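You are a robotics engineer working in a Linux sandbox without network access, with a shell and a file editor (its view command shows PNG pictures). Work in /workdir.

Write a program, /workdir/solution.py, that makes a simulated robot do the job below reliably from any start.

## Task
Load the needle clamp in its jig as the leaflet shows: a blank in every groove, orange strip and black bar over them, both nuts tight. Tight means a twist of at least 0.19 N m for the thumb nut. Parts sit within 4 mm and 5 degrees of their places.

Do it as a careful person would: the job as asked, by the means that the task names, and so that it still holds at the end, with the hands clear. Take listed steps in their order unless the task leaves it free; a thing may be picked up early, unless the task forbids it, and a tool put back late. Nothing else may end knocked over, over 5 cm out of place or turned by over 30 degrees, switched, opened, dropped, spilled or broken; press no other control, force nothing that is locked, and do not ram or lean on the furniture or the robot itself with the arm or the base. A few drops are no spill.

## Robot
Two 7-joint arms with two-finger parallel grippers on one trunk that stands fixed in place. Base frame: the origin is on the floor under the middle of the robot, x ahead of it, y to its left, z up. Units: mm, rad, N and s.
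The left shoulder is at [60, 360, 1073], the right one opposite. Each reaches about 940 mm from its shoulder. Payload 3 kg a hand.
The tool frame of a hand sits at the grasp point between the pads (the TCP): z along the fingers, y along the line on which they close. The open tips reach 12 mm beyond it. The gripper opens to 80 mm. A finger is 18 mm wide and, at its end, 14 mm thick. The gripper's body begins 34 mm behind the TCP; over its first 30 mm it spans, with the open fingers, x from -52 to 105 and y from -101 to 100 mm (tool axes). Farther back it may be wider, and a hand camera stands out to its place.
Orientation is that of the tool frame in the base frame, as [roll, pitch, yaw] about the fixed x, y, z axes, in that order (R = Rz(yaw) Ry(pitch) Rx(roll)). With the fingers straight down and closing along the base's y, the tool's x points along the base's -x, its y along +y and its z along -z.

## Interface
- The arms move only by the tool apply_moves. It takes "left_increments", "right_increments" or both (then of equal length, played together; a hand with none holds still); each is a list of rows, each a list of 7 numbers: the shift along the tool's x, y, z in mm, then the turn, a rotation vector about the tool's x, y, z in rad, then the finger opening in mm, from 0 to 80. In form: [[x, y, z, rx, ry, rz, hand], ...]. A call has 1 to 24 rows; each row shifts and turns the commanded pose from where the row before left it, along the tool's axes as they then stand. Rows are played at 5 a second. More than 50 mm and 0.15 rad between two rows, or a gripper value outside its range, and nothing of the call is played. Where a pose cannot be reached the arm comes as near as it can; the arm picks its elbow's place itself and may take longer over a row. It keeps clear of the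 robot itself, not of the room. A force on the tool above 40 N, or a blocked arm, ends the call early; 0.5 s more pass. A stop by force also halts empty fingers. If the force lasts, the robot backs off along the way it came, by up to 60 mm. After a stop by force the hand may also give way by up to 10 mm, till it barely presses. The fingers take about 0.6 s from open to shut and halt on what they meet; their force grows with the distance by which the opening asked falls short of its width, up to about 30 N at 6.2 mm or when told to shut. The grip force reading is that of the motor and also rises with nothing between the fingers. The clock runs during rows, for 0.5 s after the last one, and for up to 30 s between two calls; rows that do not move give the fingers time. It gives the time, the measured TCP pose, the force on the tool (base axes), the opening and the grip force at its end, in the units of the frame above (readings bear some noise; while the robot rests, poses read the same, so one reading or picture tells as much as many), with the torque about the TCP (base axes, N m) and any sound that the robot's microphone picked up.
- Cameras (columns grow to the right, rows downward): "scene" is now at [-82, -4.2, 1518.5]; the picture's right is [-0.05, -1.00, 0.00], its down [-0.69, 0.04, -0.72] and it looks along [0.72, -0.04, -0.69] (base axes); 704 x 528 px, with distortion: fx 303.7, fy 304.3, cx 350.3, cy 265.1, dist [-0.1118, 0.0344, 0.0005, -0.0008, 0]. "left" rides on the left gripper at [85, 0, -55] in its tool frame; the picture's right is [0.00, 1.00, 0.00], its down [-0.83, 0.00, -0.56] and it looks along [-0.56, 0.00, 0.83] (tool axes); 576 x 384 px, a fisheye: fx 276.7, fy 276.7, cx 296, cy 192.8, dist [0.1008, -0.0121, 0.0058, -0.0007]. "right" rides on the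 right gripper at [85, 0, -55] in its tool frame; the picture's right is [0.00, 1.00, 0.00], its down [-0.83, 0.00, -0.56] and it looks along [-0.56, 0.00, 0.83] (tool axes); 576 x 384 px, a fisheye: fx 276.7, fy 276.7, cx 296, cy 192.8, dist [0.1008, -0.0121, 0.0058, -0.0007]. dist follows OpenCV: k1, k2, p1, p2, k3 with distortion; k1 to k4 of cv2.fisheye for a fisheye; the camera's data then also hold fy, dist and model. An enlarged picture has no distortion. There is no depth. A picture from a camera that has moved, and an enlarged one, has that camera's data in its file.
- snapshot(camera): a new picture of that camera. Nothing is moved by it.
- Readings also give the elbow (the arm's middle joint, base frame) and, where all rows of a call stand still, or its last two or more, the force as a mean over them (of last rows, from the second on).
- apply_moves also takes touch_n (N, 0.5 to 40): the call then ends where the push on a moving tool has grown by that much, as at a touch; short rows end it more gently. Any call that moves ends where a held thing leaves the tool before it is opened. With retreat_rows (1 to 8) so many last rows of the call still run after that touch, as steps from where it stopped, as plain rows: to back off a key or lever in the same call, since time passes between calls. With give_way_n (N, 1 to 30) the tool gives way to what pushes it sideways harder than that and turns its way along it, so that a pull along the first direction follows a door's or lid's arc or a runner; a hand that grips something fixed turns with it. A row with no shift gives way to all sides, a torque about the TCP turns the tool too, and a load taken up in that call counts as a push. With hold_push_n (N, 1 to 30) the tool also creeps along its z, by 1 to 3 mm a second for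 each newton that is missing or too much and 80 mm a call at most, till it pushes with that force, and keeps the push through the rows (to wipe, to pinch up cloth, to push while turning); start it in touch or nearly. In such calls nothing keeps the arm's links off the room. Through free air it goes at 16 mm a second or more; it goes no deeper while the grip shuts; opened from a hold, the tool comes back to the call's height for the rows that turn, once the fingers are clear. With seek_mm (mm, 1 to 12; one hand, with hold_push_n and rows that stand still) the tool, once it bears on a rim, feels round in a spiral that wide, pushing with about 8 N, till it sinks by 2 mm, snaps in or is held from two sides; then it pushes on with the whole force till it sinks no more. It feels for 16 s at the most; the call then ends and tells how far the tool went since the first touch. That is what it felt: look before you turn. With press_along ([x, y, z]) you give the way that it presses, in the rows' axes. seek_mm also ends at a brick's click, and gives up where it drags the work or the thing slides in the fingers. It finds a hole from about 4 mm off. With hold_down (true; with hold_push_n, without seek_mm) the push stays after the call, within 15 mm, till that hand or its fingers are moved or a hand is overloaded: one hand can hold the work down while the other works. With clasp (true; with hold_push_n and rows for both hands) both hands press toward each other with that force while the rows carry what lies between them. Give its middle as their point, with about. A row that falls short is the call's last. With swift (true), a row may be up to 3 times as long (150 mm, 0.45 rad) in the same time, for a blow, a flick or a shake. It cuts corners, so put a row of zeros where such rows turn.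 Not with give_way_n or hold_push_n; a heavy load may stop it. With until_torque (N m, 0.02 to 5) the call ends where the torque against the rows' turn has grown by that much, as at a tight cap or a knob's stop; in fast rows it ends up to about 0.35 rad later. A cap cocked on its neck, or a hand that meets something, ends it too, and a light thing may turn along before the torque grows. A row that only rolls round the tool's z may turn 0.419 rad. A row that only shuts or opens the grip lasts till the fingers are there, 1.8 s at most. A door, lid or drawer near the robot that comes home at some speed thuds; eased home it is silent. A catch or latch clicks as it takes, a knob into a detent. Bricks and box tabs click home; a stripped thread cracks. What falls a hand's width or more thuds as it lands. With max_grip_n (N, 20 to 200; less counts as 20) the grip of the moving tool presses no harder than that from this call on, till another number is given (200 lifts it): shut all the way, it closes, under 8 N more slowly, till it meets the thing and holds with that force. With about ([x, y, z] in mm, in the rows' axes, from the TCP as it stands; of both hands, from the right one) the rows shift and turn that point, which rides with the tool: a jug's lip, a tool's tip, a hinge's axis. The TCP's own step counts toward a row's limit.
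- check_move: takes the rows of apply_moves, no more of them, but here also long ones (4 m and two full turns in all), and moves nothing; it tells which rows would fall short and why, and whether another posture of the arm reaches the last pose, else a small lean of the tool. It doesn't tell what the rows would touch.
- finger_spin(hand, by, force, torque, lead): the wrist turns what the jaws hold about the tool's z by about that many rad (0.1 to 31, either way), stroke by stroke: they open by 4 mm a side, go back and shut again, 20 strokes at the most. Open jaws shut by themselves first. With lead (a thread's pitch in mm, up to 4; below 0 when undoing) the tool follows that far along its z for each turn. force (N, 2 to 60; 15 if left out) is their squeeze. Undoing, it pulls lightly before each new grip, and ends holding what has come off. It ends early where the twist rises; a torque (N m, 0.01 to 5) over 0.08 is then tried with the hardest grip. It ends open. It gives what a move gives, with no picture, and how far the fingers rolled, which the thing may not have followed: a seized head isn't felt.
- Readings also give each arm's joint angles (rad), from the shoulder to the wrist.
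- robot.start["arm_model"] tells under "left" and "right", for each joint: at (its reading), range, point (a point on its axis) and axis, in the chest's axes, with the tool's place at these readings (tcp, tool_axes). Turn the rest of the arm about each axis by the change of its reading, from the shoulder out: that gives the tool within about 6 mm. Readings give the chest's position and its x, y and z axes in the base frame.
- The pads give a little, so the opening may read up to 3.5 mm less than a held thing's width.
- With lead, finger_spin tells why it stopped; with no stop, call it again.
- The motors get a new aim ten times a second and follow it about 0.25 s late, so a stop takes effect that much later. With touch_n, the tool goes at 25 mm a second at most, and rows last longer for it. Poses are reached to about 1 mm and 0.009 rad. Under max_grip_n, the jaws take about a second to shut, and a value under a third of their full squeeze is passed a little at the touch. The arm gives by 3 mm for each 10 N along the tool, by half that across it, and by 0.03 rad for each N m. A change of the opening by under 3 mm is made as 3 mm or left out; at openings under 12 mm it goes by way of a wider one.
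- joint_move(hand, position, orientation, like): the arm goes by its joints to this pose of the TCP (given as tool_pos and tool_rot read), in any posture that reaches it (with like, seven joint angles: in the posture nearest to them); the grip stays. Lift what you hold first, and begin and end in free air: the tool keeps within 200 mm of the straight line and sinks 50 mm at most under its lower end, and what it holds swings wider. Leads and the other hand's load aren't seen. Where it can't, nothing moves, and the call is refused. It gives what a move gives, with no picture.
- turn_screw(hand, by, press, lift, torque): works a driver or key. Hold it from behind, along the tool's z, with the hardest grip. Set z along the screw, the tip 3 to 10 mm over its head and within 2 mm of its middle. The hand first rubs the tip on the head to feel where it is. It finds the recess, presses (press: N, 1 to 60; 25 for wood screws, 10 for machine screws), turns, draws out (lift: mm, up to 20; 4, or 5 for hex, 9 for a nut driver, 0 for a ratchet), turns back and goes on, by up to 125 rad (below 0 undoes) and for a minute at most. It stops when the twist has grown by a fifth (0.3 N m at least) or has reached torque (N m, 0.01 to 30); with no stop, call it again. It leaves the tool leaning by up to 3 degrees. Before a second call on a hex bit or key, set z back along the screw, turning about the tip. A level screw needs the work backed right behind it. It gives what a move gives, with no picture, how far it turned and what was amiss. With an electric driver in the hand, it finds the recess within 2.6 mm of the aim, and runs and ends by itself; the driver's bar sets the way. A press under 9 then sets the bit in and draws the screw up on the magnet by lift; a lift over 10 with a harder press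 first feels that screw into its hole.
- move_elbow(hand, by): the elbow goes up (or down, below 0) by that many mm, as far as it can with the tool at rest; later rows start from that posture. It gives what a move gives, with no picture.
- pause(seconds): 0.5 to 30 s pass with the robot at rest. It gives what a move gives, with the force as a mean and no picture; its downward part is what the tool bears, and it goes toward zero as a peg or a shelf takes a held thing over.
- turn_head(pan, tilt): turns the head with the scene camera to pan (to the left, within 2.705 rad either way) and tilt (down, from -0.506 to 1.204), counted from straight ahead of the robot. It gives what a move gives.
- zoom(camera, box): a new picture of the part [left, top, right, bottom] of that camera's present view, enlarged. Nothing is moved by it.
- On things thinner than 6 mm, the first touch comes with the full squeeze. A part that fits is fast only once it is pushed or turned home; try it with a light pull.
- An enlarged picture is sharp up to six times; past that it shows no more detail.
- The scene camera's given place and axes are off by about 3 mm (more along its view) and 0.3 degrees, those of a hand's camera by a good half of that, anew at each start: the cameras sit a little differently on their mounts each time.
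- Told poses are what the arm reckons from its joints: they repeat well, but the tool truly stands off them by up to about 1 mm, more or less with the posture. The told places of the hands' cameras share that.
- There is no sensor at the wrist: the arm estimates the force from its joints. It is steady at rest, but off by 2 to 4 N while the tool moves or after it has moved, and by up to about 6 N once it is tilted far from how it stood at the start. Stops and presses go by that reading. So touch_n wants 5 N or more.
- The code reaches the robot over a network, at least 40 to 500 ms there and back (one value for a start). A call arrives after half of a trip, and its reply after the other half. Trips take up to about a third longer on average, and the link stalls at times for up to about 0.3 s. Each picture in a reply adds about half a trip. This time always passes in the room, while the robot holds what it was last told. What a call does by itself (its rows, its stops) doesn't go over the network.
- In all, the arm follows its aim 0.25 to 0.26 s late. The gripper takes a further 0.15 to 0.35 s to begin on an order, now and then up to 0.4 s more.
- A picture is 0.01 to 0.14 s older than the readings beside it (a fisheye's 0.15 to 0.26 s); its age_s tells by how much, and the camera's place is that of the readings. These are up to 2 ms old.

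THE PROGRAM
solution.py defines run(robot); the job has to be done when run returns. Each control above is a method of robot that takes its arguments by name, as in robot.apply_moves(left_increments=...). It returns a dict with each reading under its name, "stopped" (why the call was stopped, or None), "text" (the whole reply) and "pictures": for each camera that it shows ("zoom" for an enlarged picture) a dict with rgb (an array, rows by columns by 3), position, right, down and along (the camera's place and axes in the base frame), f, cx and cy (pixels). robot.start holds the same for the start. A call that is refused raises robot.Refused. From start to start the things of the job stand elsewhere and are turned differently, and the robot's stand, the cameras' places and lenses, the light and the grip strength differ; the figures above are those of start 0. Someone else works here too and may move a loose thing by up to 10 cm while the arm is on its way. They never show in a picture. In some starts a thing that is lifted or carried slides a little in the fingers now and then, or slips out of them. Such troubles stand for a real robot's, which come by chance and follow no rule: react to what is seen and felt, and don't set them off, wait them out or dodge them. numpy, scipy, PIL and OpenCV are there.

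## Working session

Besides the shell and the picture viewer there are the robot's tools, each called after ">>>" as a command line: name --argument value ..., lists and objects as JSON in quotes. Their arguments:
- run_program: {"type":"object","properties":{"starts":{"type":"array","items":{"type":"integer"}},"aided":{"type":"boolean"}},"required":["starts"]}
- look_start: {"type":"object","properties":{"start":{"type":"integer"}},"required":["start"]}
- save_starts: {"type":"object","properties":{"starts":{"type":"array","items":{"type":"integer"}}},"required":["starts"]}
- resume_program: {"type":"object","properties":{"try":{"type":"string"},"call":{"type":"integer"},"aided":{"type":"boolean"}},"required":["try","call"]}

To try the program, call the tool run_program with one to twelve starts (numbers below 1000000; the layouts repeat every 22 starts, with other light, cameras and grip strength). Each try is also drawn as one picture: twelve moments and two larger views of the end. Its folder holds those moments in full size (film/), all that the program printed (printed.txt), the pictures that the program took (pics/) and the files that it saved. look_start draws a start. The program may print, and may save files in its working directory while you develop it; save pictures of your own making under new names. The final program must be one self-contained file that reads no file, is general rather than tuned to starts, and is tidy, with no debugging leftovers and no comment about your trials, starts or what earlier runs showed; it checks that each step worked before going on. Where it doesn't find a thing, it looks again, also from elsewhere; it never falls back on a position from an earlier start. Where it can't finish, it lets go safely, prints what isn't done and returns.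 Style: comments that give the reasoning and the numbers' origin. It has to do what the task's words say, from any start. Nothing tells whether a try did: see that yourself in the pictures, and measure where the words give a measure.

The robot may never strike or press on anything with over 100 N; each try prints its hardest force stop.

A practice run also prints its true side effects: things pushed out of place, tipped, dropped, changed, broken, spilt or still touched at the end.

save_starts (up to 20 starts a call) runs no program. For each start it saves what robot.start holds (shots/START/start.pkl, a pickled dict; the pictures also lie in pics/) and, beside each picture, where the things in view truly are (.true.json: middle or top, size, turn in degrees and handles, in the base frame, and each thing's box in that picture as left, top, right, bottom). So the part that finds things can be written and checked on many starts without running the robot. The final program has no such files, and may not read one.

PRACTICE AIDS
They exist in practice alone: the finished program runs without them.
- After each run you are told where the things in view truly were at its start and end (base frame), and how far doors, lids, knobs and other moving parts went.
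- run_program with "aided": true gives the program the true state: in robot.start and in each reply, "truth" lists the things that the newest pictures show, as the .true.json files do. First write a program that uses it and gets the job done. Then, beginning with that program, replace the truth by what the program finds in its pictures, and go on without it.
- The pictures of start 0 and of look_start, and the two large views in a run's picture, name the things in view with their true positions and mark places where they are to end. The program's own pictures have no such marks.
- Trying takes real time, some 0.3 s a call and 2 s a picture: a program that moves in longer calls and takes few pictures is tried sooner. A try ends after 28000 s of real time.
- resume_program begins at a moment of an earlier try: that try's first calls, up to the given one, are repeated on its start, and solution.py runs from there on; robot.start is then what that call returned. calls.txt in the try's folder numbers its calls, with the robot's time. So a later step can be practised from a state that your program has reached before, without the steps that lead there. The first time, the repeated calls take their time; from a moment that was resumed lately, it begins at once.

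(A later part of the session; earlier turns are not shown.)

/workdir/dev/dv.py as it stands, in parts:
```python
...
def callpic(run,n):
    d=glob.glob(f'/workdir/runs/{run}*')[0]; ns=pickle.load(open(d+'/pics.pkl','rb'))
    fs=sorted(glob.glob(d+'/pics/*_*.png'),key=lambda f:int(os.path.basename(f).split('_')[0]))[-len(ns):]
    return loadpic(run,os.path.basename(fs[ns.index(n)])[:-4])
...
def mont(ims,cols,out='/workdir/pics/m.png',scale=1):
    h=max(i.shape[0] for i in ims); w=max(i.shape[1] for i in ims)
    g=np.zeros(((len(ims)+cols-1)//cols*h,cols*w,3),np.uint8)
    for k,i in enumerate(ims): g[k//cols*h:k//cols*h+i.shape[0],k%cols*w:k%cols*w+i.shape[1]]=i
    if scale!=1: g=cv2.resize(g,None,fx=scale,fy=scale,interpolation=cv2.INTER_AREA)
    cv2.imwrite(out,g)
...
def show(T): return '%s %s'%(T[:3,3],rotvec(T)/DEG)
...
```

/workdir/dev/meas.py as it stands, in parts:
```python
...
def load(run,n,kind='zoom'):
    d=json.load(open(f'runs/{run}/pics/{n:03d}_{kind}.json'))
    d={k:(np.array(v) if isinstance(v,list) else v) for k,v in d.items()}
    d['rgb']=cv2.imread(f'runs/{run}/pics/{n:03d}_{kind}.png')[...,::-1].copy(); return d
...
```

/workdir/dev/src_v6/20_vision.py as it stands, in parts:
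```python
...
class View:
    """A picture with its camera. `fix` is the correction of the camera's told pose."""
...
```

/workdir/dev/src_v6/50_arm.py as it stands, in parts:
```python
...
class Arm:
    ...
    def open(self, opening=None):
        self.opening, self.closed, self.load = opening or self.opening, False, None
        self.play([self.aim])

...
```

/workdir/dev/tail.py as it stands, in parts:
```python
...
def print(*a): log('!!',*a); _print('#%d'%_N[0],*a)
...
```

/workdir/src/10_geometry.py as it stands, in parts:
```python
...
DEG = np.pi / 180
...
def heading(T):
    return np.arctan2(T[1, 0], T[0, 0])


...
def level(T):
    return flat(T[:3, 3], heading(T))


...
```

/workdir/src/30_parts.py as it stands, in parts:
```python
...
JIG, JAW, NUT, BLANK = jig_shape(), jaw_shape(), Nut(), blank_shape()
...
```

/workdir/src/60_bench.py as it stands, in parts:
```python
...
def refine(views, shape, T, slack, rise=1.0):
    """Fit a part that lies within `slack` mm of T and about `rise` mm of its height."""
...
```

```bash
cd /workdir; sed -n 1,290p src/70_job.py
```

```text
# ---------------------------------------------------------------------------
# Grasps, in the frame of the part, each list with the best first.
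# ---------------------------------------------------------------------------

NUT_OPENING, FALLEN_NUT_OPENING = 38, 31  # a fallen nut may lie close by other things
BLANK_OPENING, BLANK_RELEASE = 10, 7


def flat_opening(name):
    return round(width_of(name) + 11)


@functools.lru_cache(None)
def flat_grasps(name):
    """Ways to hold the jaw, the strip or the bar across its width.

    Near the middle its weight doesn't twist it. The nod lifts the camera, so that a stud or
    a hole comes into view, and, like the cant, brings the wrist nearer to the shoulder.
    """
    middle, thick, heights = {"jaw": (0, 12, [2.0, 6.0]), "strip": (15, STRIP_THICK, [-1.0, 1.0]),
                              "bar": (15, BAR_THICK, [0.5, 1.2, 3.0])}[name]

    def cost(side, along, nod, cant, height):
        return 5 * side + abs(along - middle) / 6 + (along / 25) ** 2 + abs(nod - 27) / 6 + cant + height

    ways = itertools.product(SIDES, span(105, 15), (10, 20, 27), (0, 2, 4, 7, 10), heights)
    return [tips_at(grasp((0, -side * along, 0), 90 * side, nod, -side * cant), height, width_of(name))
            for side, along, nod, cant, height in sorted(ways, key=lambda way: cost(*way))
            # The cant lifts one finger, which still needs 3 mm of the part's side.
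            if height + (width_of(name) + FINGER) * np.sin(cant * DEG) <= thick - 3]


@functools.lru_cache(None)
def blank_grasps():
    """Ways to take a blank. A finger is too thick to fit between two of them, so the hand cants
    toward the side that is free. The tips reach as far below its middle as there is room for."""
    def cost(along, nod, cant, depth):
        return abs(along + 4) / 4 + abs(nod - 14) / 2 + abs(cant - (27 if depth > 3 else 0)) / 2 - 3 * depth

    ways = itertools.product((-4, 0, 3, -8, -20, -32, 20, 32, 45), (14, 17, 20, 5), (27, 25, 23, 12, 0, -12, -25),
                             (4.5, 3.5, 2.0, 1.0))
    return [turn(X, -cant * DEG) @ tips_at(grasp((along, 0, 0), 0, -nod), -depth, 0)
            for along, nod, cant, depth in sorted(ways, key=lambda way: cost(*way))]


@functools.lru_cache(None)
def far_nut_grasps():
    """Ways to take a nut that lies far off: with the fingertips, the hand leaning, its camera on top."""
    def cost(yaw, nod, out):
        return abs(yaw) / 4 + abs(nod - 28) + 6 * out

    ways = itertools.product(span(90, 10), range(5, 50, 5), (0, 3))
    return [tips_at(grasp((0, 0, 0), 180 + yaw, nod) @ shift(x=-out, z=-6.5 - out / 2), 2.0, NUT_OPENING)
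            for yaw, nod, out in sorted(ways, key=lambda way: cost(*way))]


@functools.lru_cache(None)
def fallen_nut_grasps():
    """Ways to take a nut across its wheel from any side. The hand can lean 50 degrees one way and 35 the other."""
    ways = itertools.product((8, 5, 11), ((0, 6.5), (5, 8), (-5, 8), (0, 9.5)), sorted(span(90, 15), key=abs),
                             span(145, 5), (0, 180))
    return [grasp((0, 0, height), yaw + roll, nod) @ shift(x=-x, z=-z) for height, (x, z), roll, nod, yaw in ways]


# The tips end level with the wheel's underside, so that they stay off the bar when the nut is down.
NUT_GRASP = tips_at(grasp((0, 0, 0), 0), 3.5, NUT_OPENING)


# ---------------------------------------------------------------------------
# The job.
# ---------------------------------------------------------------------------

NUTS = ("nut 0", "nut 1")
TIGHT = 0.19  # N m, as the task asks
DOWN_AT = 2.2  # mm: seen aslant, a nut on the bar seems up to 1.8 high; one that hasn't caught the thread, 6
# Where to aim a nut, in mm off its stud. Seen aslant, a nut that is right over it seems a little short of it,
# by an amount that varies. The bore takes the stud's tip from 1.2 mm off, so the aims lie that far apart.
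NUT_AIMS = ((-0.7, 0), (-1.9, 0), (0.5, 0), (-0.7, 1.2), (-0.7, -1.2))


def in_groove(k):
    return f"blank in groove {k}"


class Job(Bench):
    def __init__(self, robot):
        super().__init__(robot)
        self.twist = dict.fromkeys(NUTS, 0.0)  # the most that each nut has taken

    def seat(self, name):
        """Where a part belongs, in the jig's frame. The jaw has some play, and the rest go by it."""
        jaw = self.seated.get("jaw", np.eye(4))
        if name == "jaw":
            return np.eye(4)
        if name in NUTS:
            return jaw @ shift(*STUDS[NUTS.index(name)], STRIP_SEAT + STRIP_THICK + BAR_THICK)
        return jaw @ shift(x=STUDS[0, 0], z=STRIP_SEAT + (name == "bar") * STRIP_THICK)

    def on_jig(self, name):
        """Whether a loose thing lies on the jig's plate, or leans on it."""
        return (np.abs(apply(inv(self.jig), self.loose[name][:3, 3])[:2] - (-37, 0)) < (95, 163)).all()

    def put_aside(self, name, grasps, opening, lies=(np.eye(4),)):
        """Move a thing to the free table in front of the jig, into the first of these poses that a hand can give it."""
        in_front = inv(level(self.jig)) @ self.free_spot(name)

        def there(lie):
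            return level(self.jig) @ in_front @ lie

        def relief(T):  # a nut is between the fingers; a long part may be in the hand's way itself
            return Relief(self.table, self.things(name) if name in NUTS else {**self.things(), name: T})

        def clear(arm, grasps, *poses):
            return self.clear_grasps(arm, grasps, opening, [(T, relief(T)) for T in poses])

        takes = {arm: list(clear(arm, grasps, self.loose[name])) for arm in self.arms_for(self.loose[name][:3, 3])}
        ways = list(itertools.product(lies, takes))
        lie, arm = next(((lie, arm) for lie, arm in ways for _ in clear(arm, takes[arm], there(lie))), ways[0])
        self.take(arm, name, opening, lambda: next(clear(arm, grasps, self.loose[name], there(lie)), None))
        self.set_down(arm, there(lie))
        if shape_of(name) is NUT:
            self.look_again(arm.look(bounds(name, there(lie))), name)

    # -- The jaw, the strip and the bar -------------------------------------

    def note_seated(self, name, T):
        """Count a part as seated if this pose of it is in its place."""
        T = inv(self.jig) @ T
        # The pocket has 2.6 mm of play. A part that has missed it, or a stud, lies 8 mm too high or more.
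        if (np.abs(bounds(name, T) - bounds(name, self.seat(name))) < (3, 3, 5)).all():
            self.seated[name] = flat((*T[:2, 3], self.seat(name)[2, 3]), heading(T))
            self.loose.pop(name, None)
            self.missing.pop(name, None)
        return name in self.seated

    def is_seated(self, name):
        """Find a part, and tell if it lies in its place."""
        if name in self.missing and self.sits(name):
            return True
        self.find(name)
        if name != "jaw" and abs(heading(inv(self.jig) @ self.loose[name])) > np.pi / 2:  # either way round will do
            self.loose[name] = self.loose[name] @ turn(Z, np.pi)
        return self.note_seated(name, self.loose[name])

    def threaded(self, view, name):
        """Whether the strip's or the bar's colour runs from stud to stud, and both studs stand out of it."""
        face = apply(self.jig @ self.seat(name), box(span(8, 8), span(100, 4), [shape_of(name).thick]))
        tips = [box(x + span(1, 1), [y], STUD_TOP - np.arange(8)) for x, y in STUDS]
        face, tips = view.project(face[None]), view.project(apply(self.jig @ self.seated["jaw"], tips))
        mask = colour_mask(view, "orange" if name == "strip" else "dark", self.table)
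        # Steel has about twice the blue of the orange or the black.
        blue = np.median(view.sample(tips)[..., 2], axis=1) / np.median(view.sample(face)[..., 2])
        return cv2.remap(mask, face.astype(np.float32), None, cv2.INTER_LINEAR).mean() > 0.9 and blue.min() > 1.3

    def sits(self, name):
        """Look whether a part lies in its place. With an end on a stud or a block, it shows mm out of line."""
        view = self.overlook(self.right, (self.jig @ self.seat(name))[:3, 3])
        self.register(self.among(view, {name: self.jig @ self.seat(name)}))
        # At this height it can't be off along its length, and the bar's ends hardly show against the jig.
        shape = copy.copy(shape_of(name))
        shape.ends = None
        T, share = refine([self.among(view, self.things("jig"))], shape, self.jig @ self.seat(name), 3, rise=0)
        return (share > FOUND if name == "jaw" else self.threaded(view, name)) and self.note_seated(name, T)

    def flat_grasp(self, name):
        """The best grasp with which the right hand can bring the part to its seat, or None."""
        # The strip and the bar can be let go from higher up: the studs lead them.
        there = raised(self.jig @ self.seat(name), 0 if name == "jaw" else 8)
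        ends = [(there, Relief(self.table, {**self.things(), name: there})),
                (self.loose[name], Relief(self.table, self.things()))]
        # Held near an end, it may sag, and its far end is out of sight.
        grasps = [G for G in flat_grasps(name) if abs(G[1, 3]) < 50]
        return self.clear_grasp(self.right, grasps, flat_opening(name), ends)

    def see_held(self, arm):
        """Find the held part and the jig in one picture, so that the camera's own errors drop out.

        Gives the part's pose. It can slide and turn between the pads.
        """
        view, shape, spread = arm.look(), shape_of(arm.load), [1, 3, 2, 0.04, 0.03, 0.01]
        T, share = fit([view], shape, view.hand @ arm.held, spread, 2.0)
        if share < SURE:
            slid = search([view], shape, view.hand @ arm.held, grid_moves(y=(12, 1), z=(8, 1), rx=(0.2, 0.0125)), 0.7)
            T, share = max((T, share), fit([view], shape, slid, spread, 2.0), key=lambda found: found[1])
        if share < FOUND:
            raise Mishap(f"the {arm.load} has shifted in the fingers")
        arm.held = inv(view.hand) @ T
        self.register(self.among(view, {arm.load: T}))
        return T

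    def set_flat(self, arm):
        """Carry the part over its seat, line it up by eye, lower it and let go."""
        name, misses = arm.load, 0
        # It hovers 7 mm over what it has to find: the pocket's blocks or the studs.
        hover = (8 if name == "jaw" else STUD_TOP) + 7 - self.seat(name)[2, 3]
        self.travel(arm, raised(self.jig @ self.seat(name) @ inv(arm.held), hover))
        for _ in range(2 * TRIES):
            T = self.see_held(arm)
            # A tilt about its length is the hand's cant, which is needed to reach.
            seat = self.jig @ self.seat(name)
            seat = seat @ turn(Y, rotvec(inv(seat) @ T)[1])
            goal = seat @ inv(T) @ arm.pose
            off = np.abs(bounds(name, raised(seat, hover)) - bounds(name, T)).max(0)
            if misses == 2 or off[2] > 20 or not arm.reaches(raised(goal, -4) @ shift(z=-4)):
                break
            arm.correct(raised(goal, hover))
            if (off > (1.0, 1.0, 3.0)).any():
                continue
            if name != "jaw":  # the far finger has to stay over the jaw's teeth, which are 20 mm high
                goal = max(goal, tips_at(goal, self.jig[2, 3] + 21, arm.width), key=lambda G: G[2, 3])
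            # The lead-ins rub with a few N, so it takes a little more to count as a touch.
            arm.feel(raised(arm.aim, goal[2, 3] - arm.pose[2, 3] - (2 if name == "jaw" else 0)), TOUCH + 2)
            if arm.pose[2, 3] < goal[2, 3] + 3:
                self.missing[name] = self.jig @ self.seat(name)
                arm.open()
                arm.rise(70)
                return
            misses += 1
            arm.rise(goal[2, 3] + hover - arm.pose[2, 3])
        raise Mishap(f"the {name} won't go into its place as it is held")

    def install(self, name):
        """Bring the jaw, the strip or the bar from where it lies to its place, and look that it is there."""
        if self.is_seated(name):
            return
        if self.flat_grasp(name) is None:
            self.put_aside(name, flat_grasps(name), flat_opening(name))
        self.take(self.right, name, flat_opening(name), lambda: self.flat_grasp(name))
        self.set_flat(self.right)
        if not self.sits(name):
            raise Mishap(f"the {name} doesn't lie in its place")

    # -- The blanks ---------------------------------------------------------

    def groove(self, k):
        return self.jig @ self.seated["jaw"] @ pose(BLANK_SEAT + Y * GROOVES[k])

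    def empty_grooves(self):
        return [k for k in range(len(GROOVES)) if in_groove(k) not in self.seated]

    def gleams_in(self, view, k):
        # The stretch between the comb and the jaw has the dark plate behind it.
        return gleam(view, self.groove(k), -42, 5) > GLEAMS

    def inspect_grooves(self, arm):
        """Look which grooves have a blank. From two sides, one that lies too high shows out of line."""
        filled = np.ones(len(GROOVES), bool)
        for side in (arm.sign, -arm.sign):
            view = self.overlook(arm, apply(self.jig, (-37, 90 * side, 0)))
            self.register(view)
            filled &= [self.gleams_in(view, k) for k in range(len(GROOVES))]
        for k in range(len(GROOVES)):
            if filled[k]:
                self.seated[in_groove(k)] = inv(self.jig) @ self.groove(k)
            elif in_groove(k) in self.seated:
                self.missing["blank"] = self.jig @ self.seated.pop(in_groove(k))

    def release_pose(self, arm, k, held, relief):
        """Where the hand lets a blank go over groove k: as low as the neighbours allow. None if nowhere."""
        ways = []
        for cant in (27, 24, 21, 18, 12, 6, 0):
            goal = self.groove(k) @ turn(X, -cant * DEG) @ inv(unrolled(held, -Z))
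            drop = max(0.8, 0.5 - relief.gap(apply(goal, hand_cloud(BLANK_RELEASE))))
            # The teeth are 8 mm high, and lead it from about there.
            if drop < 12 and arm.reaches(goal) and arm.reaches(raised(goal, 40)):
                ways.append((drop + cant / 20, raised(goal, drop)))
        return min(ways, key=lambda way: way[0])[1] if ways else None

    def blank_grasp(self, arm, name, k):
        """The hand's pose for taking this blank to groove k, or None."""
        T, relief = self.things()[name], Relief(self.table, self.things(name))
        for G in blank_grasps():
            if self.clear_grasp(arm, [G], BLANK_OPENING, [(T, relief)]) is not None \
                    and self.release_pose(arm, k, inv(G), relief) is not None:
                return T @ G
        return None

    def take_blank(self, arm, name, k):
        """Pick a blank up: one of the pallet's stock, or one that lies loose."""
        def plan(name):
            goal = self.blank_grasp(arm, name, k)
            if goal is None:
                if name == "blank":
                    self.missing[name] = self.loose.pop(name)  # it may be misjudged, and is looked at anew
                raise Mishap("there is no room to take the next blank")
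            return goal

        arm.opening, arm.closed = BLANK_OPENING, False
        self.travel(arm, raised(plan(name), 35))
        view = arm.look()
```

```bash
cd /workdir; sed -n 290,565p src/70_job.py
```

```text
        view = arm.look()
        if name in self.stock:
            self.look_again(view, "pallet")
            self.loose["blank"] = self.loose["pallet"] @ self.stock.pop(name)
        was = self.missing["blank"] = self.loose.pop("blank")
        T, share = refine_blank(view, was)
        if share < FOUND:
            raise Mishap("the next blank is not where it should be")
        self.loose["blank"] = unrolled(T)
        self.grab(arm, "blank", plan("blank"))

    def set_blank(self, arm, k):
        """Carry the blank to groove k, let it go there, and look that it lies in it."""
        def plan():
            goal = self.release_pose(arm, k, arm.held, Relief(self.table, self.things()))
            if goal is None:
                raise Mishap("the blank can't be put into its groove as it is held")
            return goal

        # From this height its near end shows against the dark plate, and tells if it has slid.
        self.travel(arm, raised(plan(), 25))
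        view = arm.look()
        self.register(self.among(view, {"blank": view.hand @ arm.held}))
        T, share = refine_blank(view, view.hand @ arm.held)
        if share > FOUND:
            arm.held = arm.held @ shift(x=(inv(view.hand @ arm.held) @ T)[0, 3])
        goal = plan()
        arm.correct(raised(goal, 12))
        if arm.feel(goal @ inv(arm.pose) @ arm.aim) and arm.pose[2, 3] > goal[2, 3] + 4:
            raise Mishap("the blank met something on its way into the groove")
        self.missing["blank"] = self.groove(k)
        arm.open(BLANK_RELEASE)
        arm.rise(40)
        view = arm.look()
        self.register(view)
        # Between its end stops it has 4 mm of play either way; further off, it lies on one of them.
        along = (inv(self.groove(k)) @ refine_blank(view, self.groove(k))[0])[0, 3]
        if abs(along) > 3.5 or not self.gleams_in(view, k):
            raise Mishap("the blank doesn't lie in its groove")
        self.seated[in_groove(k)] = inv(self.jig) @ self.groove(k)
        del self.missing["blank"]

    def find_stray(self):
        """Find a blank that lies loose. One picture doesn't tell what it leans on, so it is seen from both sides."""
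        self.find("blank")
        T = self.loose["blank"]
        arm = self.left if self.on_jig("blank") else self.arms_for(T[:3, 3])[0]  # the one that will take it
        views = [self.overlook(arm, apply(level(T), 60 * side * Y)) for side in SIDES]
        T, share = refine_line([self.among(view, self.things("blank")) for view in views], T)
        if share > FOUND:
            self.loose["blank"] = unrolled(T)

    def load_blank(self):
        """Fill the first empty groove. Both rows are worked from one end, so the hand has a free side to cant to."""
        if "blank" in self.missing and "blank" not in self.loose:
            # One that has gone astray may lie in the way of the others, or in a groove after all.
            self.inspect_grooves(self.left)
            if len(self.empty_grooves()) > len(self.stock):
                self.find_over(self.missing["blank"][:3, 3], "blank")
            self.missing.pop("blank", None)
        if not self.empty_grooves():
            return
        name = "blank" if "blank" in self.loose or not self.stock else list(self.stock)[-1]
        if name in self.stock:
            self.find("pallet")
        else:
            self.find_stray()
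        k = self.empty_grooves()[0]
        arm = self.left if self.blank_grasp(self.left, name, k) is not None else self.right
        self.take_blank(arm, name, k)
        self.set_blank(arm, k)

    def cover_blanks(self):
        """See to it that each groove has its blank, and only then lay the strip over them."""
        if self.is_seated("strip"):
            return
        # Dropped on the jig, it may hide the blanks, or be in their way if some are still to go in.
        x, y, _ = apply(inv(self.jig) @ self.loose["strip"], underside("strip")).T
        if ((x > -115) & (x < (30 if self.empty_grooves() else -30)) & (np.abs(y) < 100)).any():
            self.put_aside("strip", flat_grasps("strip"), flat_opening("strip"))
            self.inspect_grooves(self.left)
        for _ in self.empty_grooves():
            self.persist(self.load_blank)
        self.inspect_grooves(self.left)
        if self.empty_grooves():
            raise Mishap("a groove is without its blank")
        self.install("strip")

    # -- The nuts -----------------------------------------------------------

    def spinner(self, name):
        """The arm that can stand most nearly upright over this nut's stud, and its pose there."""
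        place = apply(self.jig @ self.seat(name), NUT_GRASP[:3, 3])
        for lean in np.arange(0, 8, 0.5) * DEG:
            for arm in self.arms_for(place):
                T = pointing(place, 0, lean * unit((place - arm.shoulder)[:2]))
                if arm.reaches(T):
                    return arm, T
        raise Stuck("a stud is out of reach")

    def nut_grasp(self, arm, name, grasps, things):
        """The first of these grasps for an upright nut that is clear of the things, or None."""
        if tilt(self.loose[name]) > LEVEL:
            return None
        return self.clear_grasp(arm, grasps, NUT_OPENING, [(self.loose[name], Relief(self.table, things))])

    def stand_up(self, name):
        """Fetch a nut that has fallen, and turn it as far toward standing on its boss as one grasp allows."""
        other = NUTS[1 - NUTS.index(name)]
        near = other in self.loose and norm((self.loose[other] - self.loose[name])[:2, 3]) < 55
        if near and tilt(self.loose[other]) < LEVEL:
            self.put_aside(other, far_nut_grasps(), NUT_OPENING)  # it is where a finger has to go
        if tilt(self.loose[name]) > 170 * DEG:
            self.loose[name] = flat(self.loose[name][:3, 3]) @ turn(X, np.pi)
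        # Let go 3 mm over the table and up to 15 degrees short, it falls the rest of the way.
        lies = [turn(Z, yaw * DEG) @ turn(Y, lie * DEG) for lie in (0, 15, 90, 100, 180) for yaw in (180, 0, 90, -90)]
        lies = [raised(T, 3 - bounds(name, T)[:, 2].min()) for T in lies]
        self.put_aside(name, fallen_nut_grasps(), FALLEN_NUT_OPENING, lies)

    def fetch_nut(self, name):
        """Bring a nut to where it can be taken from straight above, unless it is there or on its stud."""
        if name in self.seated:
            return
        self.find(name)
        off = (inv(self.jig @ self.seat(name)) @ self.loose[name])[:2, 3]
        if "bar" in self.seated and norm(off) < 4 and tilt(self.loose[name]) < 15 * DEG:
            self.seated[name] = raised(self.seat(name), STUD_OUT - NUT_BORE)
            del self.loose[name]
            return
        for _ in range(TRIES):
            in_the_way = self.on_jig(name) and "bar" not in self.seated
            if not in_the_way and self.nut_grasp(self.spinner(name)[0], name, [NUT_GRASP], self.things()) is not None:
                return
            arm = self.arms_for(self.loose[name][:3, 3])[0]
            if self.nut_grasp(arm, name, far_nut_grasps(), self.things(name)) is None:
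                self.stand_up(name)
            else:
                self.put_aside(name, far_nut_grasps(), NUT_OPENING)
        raise Mishap(f"{name} can't be brought within reach")

    def fetch_nut_early(self, name):
        """Fetch a nut before the clamp stands in the hand's way to it. One that other parts hem in has to wait."""
        self.find(name)
        if self.on_jig(name) or self.nut_grasp(self.right, name, far_nut_grasps(), self.things()) is not None:
            self.fetch_nut(name)

    def see_nut(self, arm, name, near, rise):
        """Find a nut and its stud in one picture. Gives the nut's place in the frame of its seat."""
        view = arm.look()
        T, share = refine([view], NUT, near, 3, rise)
        if share < FOUND:
            raise Mishap(f"{name} doesn't show as it should")
        self.register(self.among(view, {"nut": T}))
        return (inv(self.jig @ self.seat(name)) @ T)[:3, 3]

    def start_nut(self, name):
        """Take a nut, line it up with its stud by eye, set it over the stud's tip and give it two turns."""
        arm, upright = self.spinner(name)
        self.take(arm, name, NUT_OPENING, lambda: self.nut_grasp(arm, name, [NUT_GRASP], self.things()))
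        self.travel(arm, raised(upright, STUD_OUT + 17))
        misses = 0
        for _ in range(3 * TRIES):
            place = self.see_nut(arm, name, arm.pose @ arm.held, 2.0)
            off = self.jig[:2, :2] @ (NUT_AIMS[misses % len(NUT_AIMS)] - place[:2])
            # Friction makes the arm overshoot small steps, so it gets a little less than the whole.
            arm.move(shift(*0.8 * off) @ arm.aim)
            if norm(off) < 1.0:
                start = arm.pose[2, 3]
                arm.feel(raised(arm.aim, STUD_OUT - NUT_BORE - 4 - place[2]))
                if place[2] + arm.pose[2, 3] - start < STUD_OUT - NUT_BORE + 2:
                    self.seated[name] = raised(self.seat(name), STUD_OUT - NUT_BORE - 2)
                    arm.spin(2)
                    return
                misses += 1
                arm.rise(start - arm.pose[2, 3])
        raise Mishap(f"{name} won't go over its stud")

    def nut_height(self, name):
        """Look how high over the bar a nut stands on its stud."""
        arm, upright = self.spinner(name)
        arm.opening, arm.closed = NUT_OPENING, False
        self.travel(arm, raised(upright, 25))
        self.missing[name] = self.jig @ self.seated.pop(name)
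        height = max(self.see_nut(arm, name, self.missing[name], 4.0)[2], 0)
        self.seated[name] = raised(self.seat(name), height)
        del self.missing[name]
        return height

    def straddle(self, name):
        """Lower the open fingers round a nut on its stud. Gives the arm."""
        arm, upright = self.spinner(name)
        goal = raised(upright, self.seated[name][2, 3] - self.seat(name)[2, 3])
        if arm.feel(goal) and arm.pose[2, 3] > goal[2, 3] + 3:
            raise Mishap(f"the fingers met something on their way to {name}")
        return arm

    def run_down(self, name):
        """Screw a nut down onto the bar: a mm for each turn, and half a turn more."""
        self.fetch_nut(name)
        if name not in self.seated:
            self.start_nut(name)
        height = self.nut_height(name)
        for _ in range(TRIES):
            # The hand wanders off the nut by about a mm in 2.5 turns, and is then centred anew.
            turns = min(height + 0.5, 2.5)
            hard = self.straddle(name).spin(turns)
            before, height = height, self.nut_height(name)
            if height < DOWN_AT and (hard or turns > before):
                return
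            if height > DOWN_AT and before - height < turns / 3:
                self.straddle(name).spin(-1)  # a turn back lets a thread that has run askew drop in
                break
        raise Mishap(f"{name} doesn't go down its thread")

    def wring(self, arm):
        """Turn the nut on with the hardest grip, till the pads slip. Gives the twist that it took."""
        # The wrist's own friction adds about 0.1 N m to the reading, so it first rolls the same way, empty.
        arm.move(arm.aim @ turn(Z, -45 * DEG))
        idle = arm.twists(15).mean()
        arm.shut()
        # A nut that is down is tight 20 degrees later, and the pads' hold on its knurl peaks every 30.
        twists = arm.twists(30) - idle
        arm.open()
        # Each step's reading is off by some 0.06 N m, and a peak is five steps wide.
        return np.convolve(twists, np.ones(5) / 5, "valid").max()

    def tighten(self, name):
        for _ in range(TRIES):
            if name not in self.seated or self.nut_height(name) > DOWN_AT:
                self.run_down(name)
            arm = self.straddle(name)
            self.twist[name] = max(self.twist[name], self.wring(arm))
            if self.twist[name] > TIGHT + 0.02:  # that much is for the scatter that is left
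                return
            arm.spin(1, force=60.0)  # it isn't quite down, or the grip is weak and needs all that it has

    # -- The whole ----------------------------------------------------------

    def work(self):
        self.persist(self.survey)
        for name in NUTS:
            self.persist(self.fetch_nut_early, name)
        self.persist(self.install, "jaw")
        self.persist(self.cover_blanks)
        self.persist(self.install, "bar")
        # Both nuts are run down before either gets its last twist, so that the bar presses evenly.
        for step, names in ((self.fetch_nut, NUTS), (self.run_down, NUTS), (self.tighten, NUTS[::-1])):
            for name in names:
                self.persist(step, name)
        self.persist(self.inspect_grooves, self.right)  # this fits the jaw, the strip and the bar, too

    def stand_back(self):
        for arm in (self.left, self.right):
            self.park(arm)

    def undone(self):
        parts = ["jaw", *map(in_groove, range(len(GROOVES))), "strip", "bar", *NUTS]
        return [f"{name} is not in place" for name in parts if name not in self.seated] \
            + [f"{name} is not tight" for name in NUTS if self.twist[name] < TIGHT]


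def run(robot):
    job = Job(robot)
    for stage in (job.work, functools.partial(job.persist, job.stand_back)):
        try:
            stage()
        except Exception as trouble:  # whatever has ended the work, the hands still let go and stand back
            print(f"Stopped: {trouble}.")
    if job.undone():
        print(f"Not done: {'; '.join(job.undone())}.")
    else:
        print("The clamp is loaded. The nuts took {:.2f} and {:.2f} N m.".format(*job.twist.values()))
```

```bash
cd /workdir; ls runs | tail -12; ls runs/038_start182 runs/038_start182/pics; cat runs/038_start182/calls.txt | head -30; cat runs/038_start182/printed.txt | head -40; cat dev/dv.py; cat dev/off.py; cat dev/build.py
```

```text
035_start164
035_start165
036_start155
037_start155
038_start176
038_start177
038_start178
038_start179
038_start180
038_start181
038_start182
038_start183
runs/038_start182:
calls.txt
film
film.png
fits.pkl
log.txt
pics
pics.pkl
printed.txt
solution.py

runs/038_start182/pics:
000_left.json
000_left.png
000_right.json
000_right.png
000_scene.json
000_scene.png
003_left.json
003_left.png
004_right.json
004_right.png
005_zoom.json
005_zoom.png
007_zoom.json
007_zoom.png
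012_left.json
012_left.png
013_right.json
013_right.png
014_zoom.json
014_zoom.png
016_zoom.json
016_zoom.png
020_left.json
020_left.png
021_right.json
021_right.png
022_zoom.json
022_zoom.png
024_zoom.json
024_zoom.png
1 1.5 s apply_moves
2 2.8 s apply_moves
3 2.9 s snapshot
4 3.2 s snapshot
5 11.1 s zoom
6 11.3 s zoom
7 14.6 s apply_moves
8 15.6 s joint_move
9 17.0 s apply_moves
10 17.1 s snapshot
11 17.4 s snapshot
12 25.9 s zoom
13 26.2 s zoom
14 30.1 s apply_moves
15 32.1 s apply_moves
16 32.3 s snapshot
17 32.5 s snapshot
18 41.1 s zoom
19 41.4 s zoom
20 44.1 s apply_moves
21 45.3 s apply_moves
#0 drops {'blank': (8, 0.57)}
#19 Stopped: the jig is nowhere to be seen.
#21 Not done: [0, 1, 2, 3, 4, 5, 6, 7, 8, 9].
import glob,json,pickle,sys,os
import numpy as np, cv2
_src=''.join(open(f).read() for f in sorted(glob.glob('/workdir/src/*.py')))
exec(compile(_src,'solution','exec'),globals())
np.set_printoptions(precision=2,suppress=True,linewidth=160)
def callpic(run,n):
    d=glob.glob(f'/workdir/runs/{run}*')[0]; ns=pickle.load(open(d+'/pics.pkl','rb'))
    fs=sorted(glob.glob(d+'/pics/*_*.png'),key=lambda f:int(os.path.basename(f).split('_')[0]))[-len(ns):]
    return loadpic(run,os.path.basename(fs[ns.index(n)])[:-4])
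def loadpic(run,n):
    f=glob.glob(f'/workdir/runs/{run}*/pics/{n:03d}_*.json')[0] if isinstance(n,int) else glob.glob(f'/workdir/runs/{run}*/pics/{n}.json')[0]
    d={k:(np.array(v) if isinstance(v,list) else v) for k,v in json.load(open(f)).items()}
    d['rgb']=cv2.imread(f[:-4]+'png')[...,::-1].copy(); return d
def overlay(view,*pairs,k=1):
    im=np.clip(view.rgb,0,255).astype('u1')[...,::-1].copy()
    if k!=1: im=cv2.resize(im,None,fx=k,fy=k,interpolation=cv2.INTER_CUBIC)
    for (shape,T),col in zip(pairs,[(0,255,0),(255,0,255),(0,255,255),(255,255,0)]*9):
        P,_=shape.edges(apply(inv(T),view.eye)); P=apply(T,P); P=P[view.shows(P)]
        for u in view.project(P): cv2.circle(im,tuple(np.rint(((u+.5)*k-.5)*16).astype(int)),14,col,-1,cv2.LINE_AA,4)
    return im
def mont(ims,cols,out='/workdir/pics/m.png',scale=1):
    h=max(i.shape[0] for i in ims); w=max(i.shape[1] for i in ims)
    g=np.zeros(((len(ims)+cols-1)//cols*h,cols*w,3),np.uint8)
    for k,i in enumerate(ims): g[k//cols*h:k//cols*h+i.shape[0],k%cols*w:k%cols*w+i.shape[1]]=i
    if scale!=1: g=cv2.resize(g,None,fx=scale,fy=scale,interpolation=cv2.INTER_AREA)
    cv2.imwrite(out,g)
def toolT(d,h):
    return pose(d[h+'_tool_pos'],Rotation.from_euler('xyz',d[h+'_tool_rot']).as_rotvec())
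def show(T): return '%s %s'%(T[:3,3],rotvec(T)/DEG)
def fitsheet(run,ns,cols=3,out='/workdir/pics/m.png',k=1,plain=False,scale=1,last=3):
    """overlay the fits made on pictures ns of a run"""
    d=glob.glob(f'/workdir/runs/{run}*')[0]; F=pickle.load(open(d+'/fits.pkl','rb')); ims=[]
    for n in ns:
        pic=callpic(run,n); mine=[(dict(vs)[n],nm,T,q) for vs,nm,T,q in F if n in dict(vs)]
        v=View(pic,mine[0][0] if mine else np.eye(4))
        mine=[m for m in mine if m[1] in globals()][-last:]
        im=overlay(v,*([] if plain else [(globals()[nm],T) for _,nm,T,q in mine]),k=k)
        cv2.putText(im,f'{n} '+' '.join(f'{nm}:{q:.2f}' for _,nm,T,q in mine),(3,14),0,0.45,(0,255,255),1); ims.append(im)
    mont(ims,cols,out,scale)
exec(open('/workdir/dev/dv.py').read())
import time
def offjob(pkl):
    st=pickle.load(open(pkl,'rb')); job=Job.__new__(Job); st.pop('_n')
    for side in('left','right'):
        a=Arm.__new__(Arm); a.__dict__.update(st.pop('_'+side)); a.reply={side+'_grip_width':80.0}; setattr(job,side,a)
    job.__dict__.update(st); return job
"""build.py [dev [main-file] [state.pkl]]: make solution.py from src/, with or without the logging tail."""
import sys,glob,base64
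src=''.join(open(f).read() for f in sorted(glob.glob('/workdir/src/*.py'))).rstrip()+'\n'
if len(sys.argv)>1:
    src+='\n\n'+open('/workdir/dev/tail.py').read()
    for a in sys.argv[2:]:
        if a.endswith('.pkl'): src+='\n_STATE=%r\n'%base64.b64encode(open(a,'rb').read())
        else: src+='\n'+open(a).read()
open('/workdir/solution.py','w').write(src)
compile(src,'solution.py','exec'); print(len(src.splitlines()),'lines')
```

```bash
cd /workdir; cat runs/038_start182/log.txt | cut -c1-220 | head -70; cat > /tmp/a.py <<'E'
exec(open('dev/dv.py').read())
ims=[cv2.imread('runs/038_start182/pics/'+n+'.png') for n in ('003_left','004_right','005_zoom','007_zoom','012_left','013_right')]
mont(ims,2)
E
python /tmp/a.py
```

```text
   fit shape [0] [ 617.17  289.1  1049.76] [  0.06 180.     0.19] q0.99 moved [-0.16  0.05 -0.04] 168:0.99
   fit shape [0] [ 539.29 -256.12 1005.8 ] [  0.31 179.81   0.28] q0.97 moved [ 0.21 -0.16 -0.2 ] 168:0.97
!! drops {'blank': (8, 0.57)}
#1 t2 apply_ l rows4  -> [ 499.   250.3 1050.7] w80.0 g0 F[ 1.5 -0.3 -1.4]  q [ 0.1 -0.4  0.1  2.6 -0.   0.7  0.3]
#2 t3 apply_ r rows3  -> [ 499.1 -250.1 1049.6] w80.0 g0 F[-1.3 -0.1 -0.1]  q [ 0.1 -0.4  0.1  2.6 -0.   0.6  0.3]
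   fit JIG [5, 6] [819.99 -48.61 749.76] [ 0.06 -0.42  1.25] q0.44 moved [0.06 0.78 0.16] 304:0.63 1964:0.48 304:0.35
   fit JIG [5, 6] [736.31 -46.31 749.82] [  0.57   0.52 179.11] q0.23 moved [ 0.68 -0.18  0.22] 304:0.48 1845:0.17 304:0.39
#7 t15 apply_ l rows4  -> [ 498.7  149.8 1050.4] w80.0 g0 F[ 1.7  0.  -2.1]  q [ 0.2 -0.3  0.3  2.5 -0.1  0.7  0.5]
#8 t16 joint_ l rows0 {'position': [498.7, 149.8, 1050.4], 'orientation': [3.141, 0.267, -3.138], 'like': [0.0, -0.274, 0.0, 2.491, 0.0, 0.675, 0.0]} -> [ 498.7  150.2 1050.5] w80.0 g0 F[ 0.8 -1.6 -2. ]  q [ 0.1 -0.3  0.
    TEXT  torque [0.1, 0.08, 0.11]
#9 t17 apply_ r rows4  -> [ 499.1 -150.  1049.6] w80.0 g0 F[-0.3  1.4  0.7]  q [ 0.2 -0.3  0.3  2.5 -0.1  0.7  0.5]
   fit JIG [12, 13] [818.15 -47.97 750.77] [-0.22  0.15  0.93] q0.44 moved [ 0.02  0.77 -0.46] 304:0.36 2020:0.49 304:0.59
   fit JIG [12, 13] [734.93 -48.71 749.91] [   0.17    0.29 -179.96] q0.30 moved [ 0.11 -1.13  0.69] 304:0.56 1936:0.24 304:0.43
#14 t30 apply_ l rows7  -> [ 499.2  380.  1050.6] w80.0 g0 F[ 0.4 -1.9 -0.2]  q [-0.  -0.4 -0.   2.6  0.   0.6 -0. ]
#15 t32 apply_ r rows7  -> [ 499.9 -380.5 1048.7] w80.0 g0 F[2.1 1.  3. ]  q [ 0.  -0.4 -0.1  2.7 -0.   0.6 -0. ]
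   fit JIG [18, 19] [818.   -46.8  751.02] [-0.03  0.39  1.33] q0.51 moved [-0.43  1.39 -0.28] 271:0.39 1806:0.50 304:0.66
   fit JIG [18, 19] [735.66 -43.38 749.54] [ -0.17   0.84 179.52] q0.30 moved [-0.19 -1.91  0.24] 304:0.65 1672:0.24 277:0.23
!! Stopped: the jig is nowhere to be seen.
#20 t44 apply_ l rows3  -> [ 499.1  329.3 1050.6] w80.0 g0 F[ 1.6 -0.9 -0.7]  q [ 0.  -0.4  0.1  2.6  0.   0.7  0.1]
#21 t45 apply_ r rows3  -> [ 499.9 -329.1 1049.3] w80.0 g0 F[-0.4 -0.9  0.7]  q [ 0.1 -0.4 -0.   2.6 -0.   0.6  0.1]
!! Not done: [0, 1, 2, 3, 4, 5, 6, 7, 8, 9].
real 119 s, cpu 30 s
```

View /workdir/pics/m.png

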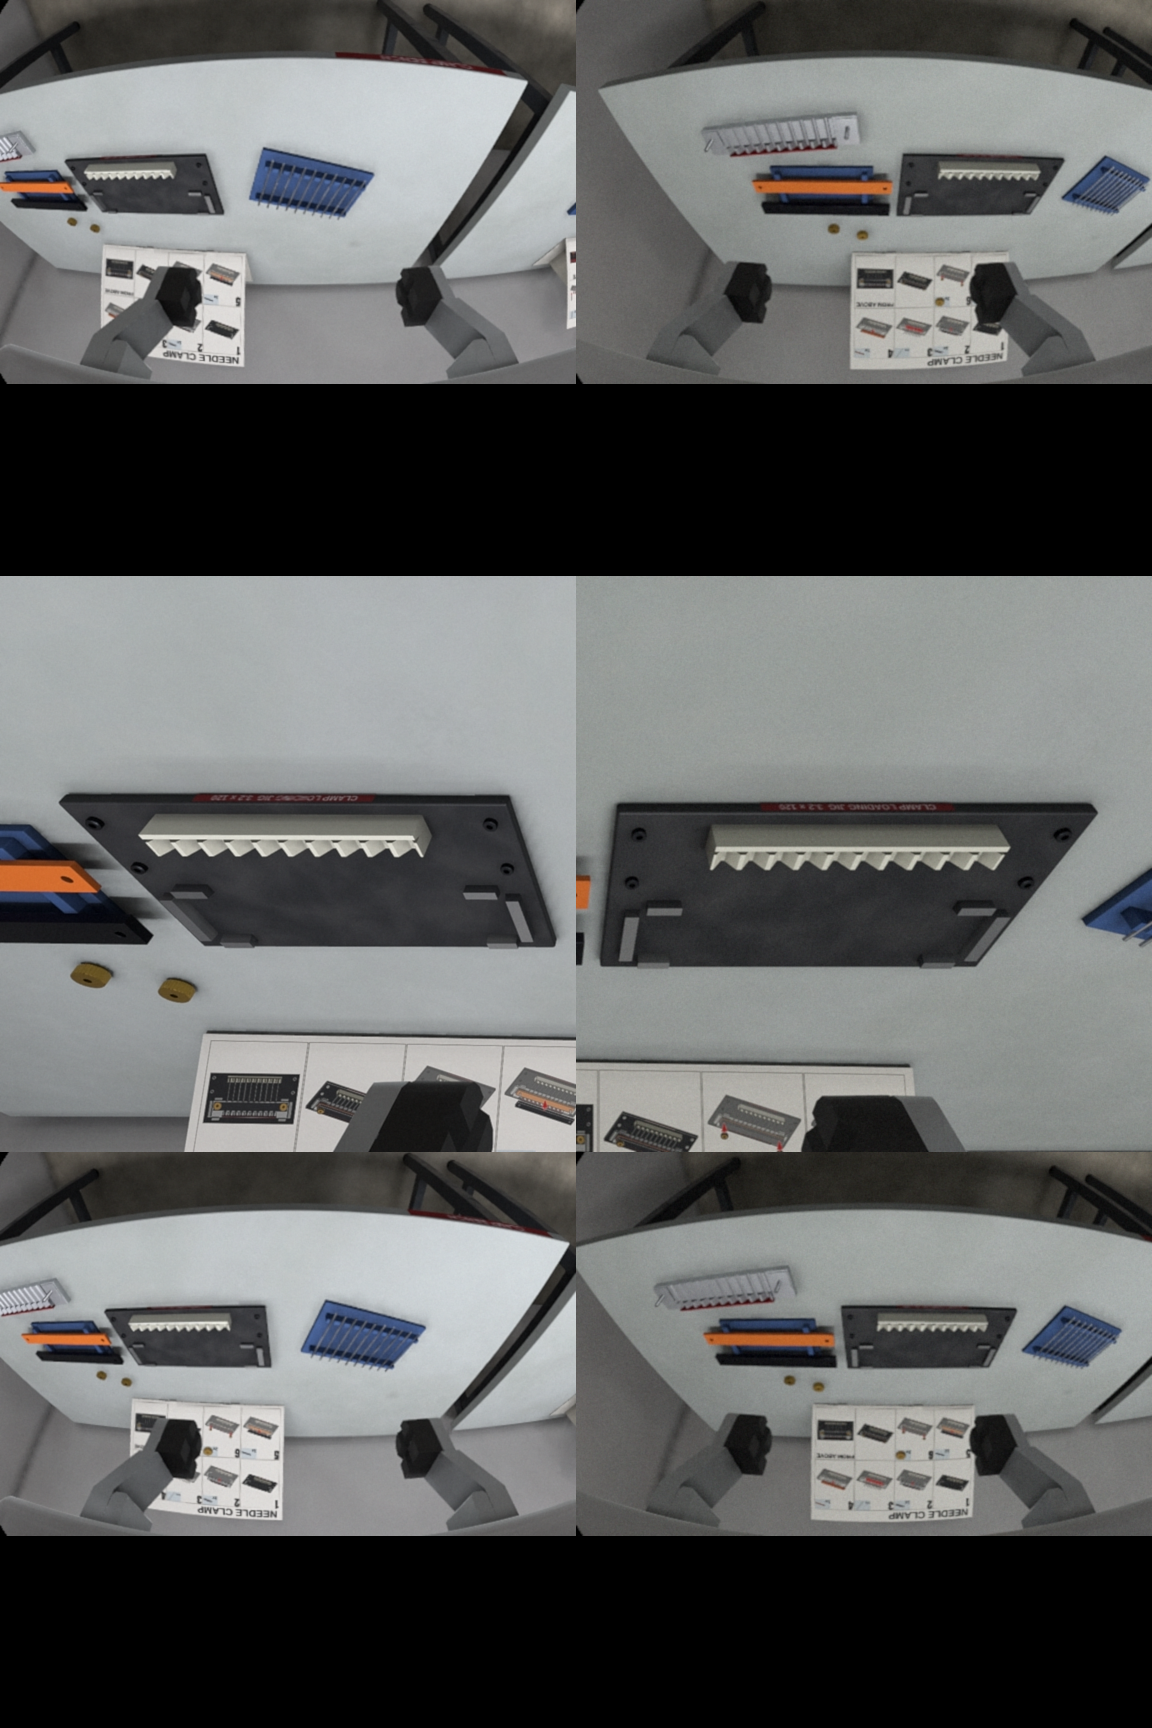

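```bash
cd /workdir; for r in runs/03[0-8]_start*; do echo -n "$(basename $r) "; grep "fit JIG \[[0-9]*, [0-9]*\]" $r/log.txt 2>/dev/null | head -4 | grep -o " q[0-9.]*" | tr '\n' ' '; echo; done | awk 'NF>1' | column -c 200
cat > /tmp/a.py <<'E'
exec(open('dev/dv.py').read())
run='038_start182'
d=glob.glob(f'/workdir/runs/{run}*')[0]; F=pickle.load(open(d+'/fits.pkl','rb'))
for vs,nm,T,q in F:
    if nm=='JIG':
        views=[View(callpic(run,n),fx) for n,fx in vs]
        out=[]
        for v in views:
            T1,s=refine([v],JIG,level(T),6,rise=0)
            out.append((T1[:3,3],round(heading(T1)/DEG,1),round(s,2)))
        print([n for n,_ in vs],T[:3,3],round(q,2),out)
for n,fx in vs: print(show(fx))
E
python /tmp/a.py
```

```text
[5, 6] [819.99 -48.61 749.76] 0.44 [(array([817.12, -49.22, 749.76]), np.float64(0.1), np.float64(0.88)), (array([823.12, -47.68, 749.76]), np.float64(0.0), np.float64(0.61))]
[5, 6] [736.31 -46.31 749.82] 0.23 [(array([735.11, -46.2 , 749.82]), np.float64(179.7), np.float64(0.36)), (array([738.3 , -48.18, 749.82]), np.float64(-180.0), np.float64(0.35))]
[12, 13] [818.15 -47.97 750.77] 0.44 [(array([815.88, -48.62, 750.77]), np.float64(0.1), np.float64(0.81)), (array([821.75, -49.3 , 750.77]), np.float64(-0.1), np.float64(0.38))]
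[12, 13] [734.93 -48.71 749.91] 0.3 [(array([735.11, -48.69, 749.91]), np.float64(-179.9), np.float64(0.37)), (array([738.85, -50.2 , 749.91]), np.float64(-179.6), np.float64(0.27))]
[18, 19] [818.   -46.8  751.02] 0.51 [(array([815.8 , -46.8 , 751.03]), np.float64(0.1), np.float64(0.87)), (array([821.81, -47.91, 751.02]), np.float64(-0.1), np.float64(0.95))]
[18, 19] [735.66 -43.38 749.54] 0.3 [(array([735.57, -43.49, 749.53]), np.float64(179.4), np.float64(0.37)), (array([739.5 , -47.26, 749.54]), np.float64(-179.6), np.float64(0.36))]
[-1.05 -1.13 -1.3 ] [-0.01 -0.02 -0.04]
[0.6  1.14 0.44] [-0.01 -0.01 -0.11]bash: column: command not found
```

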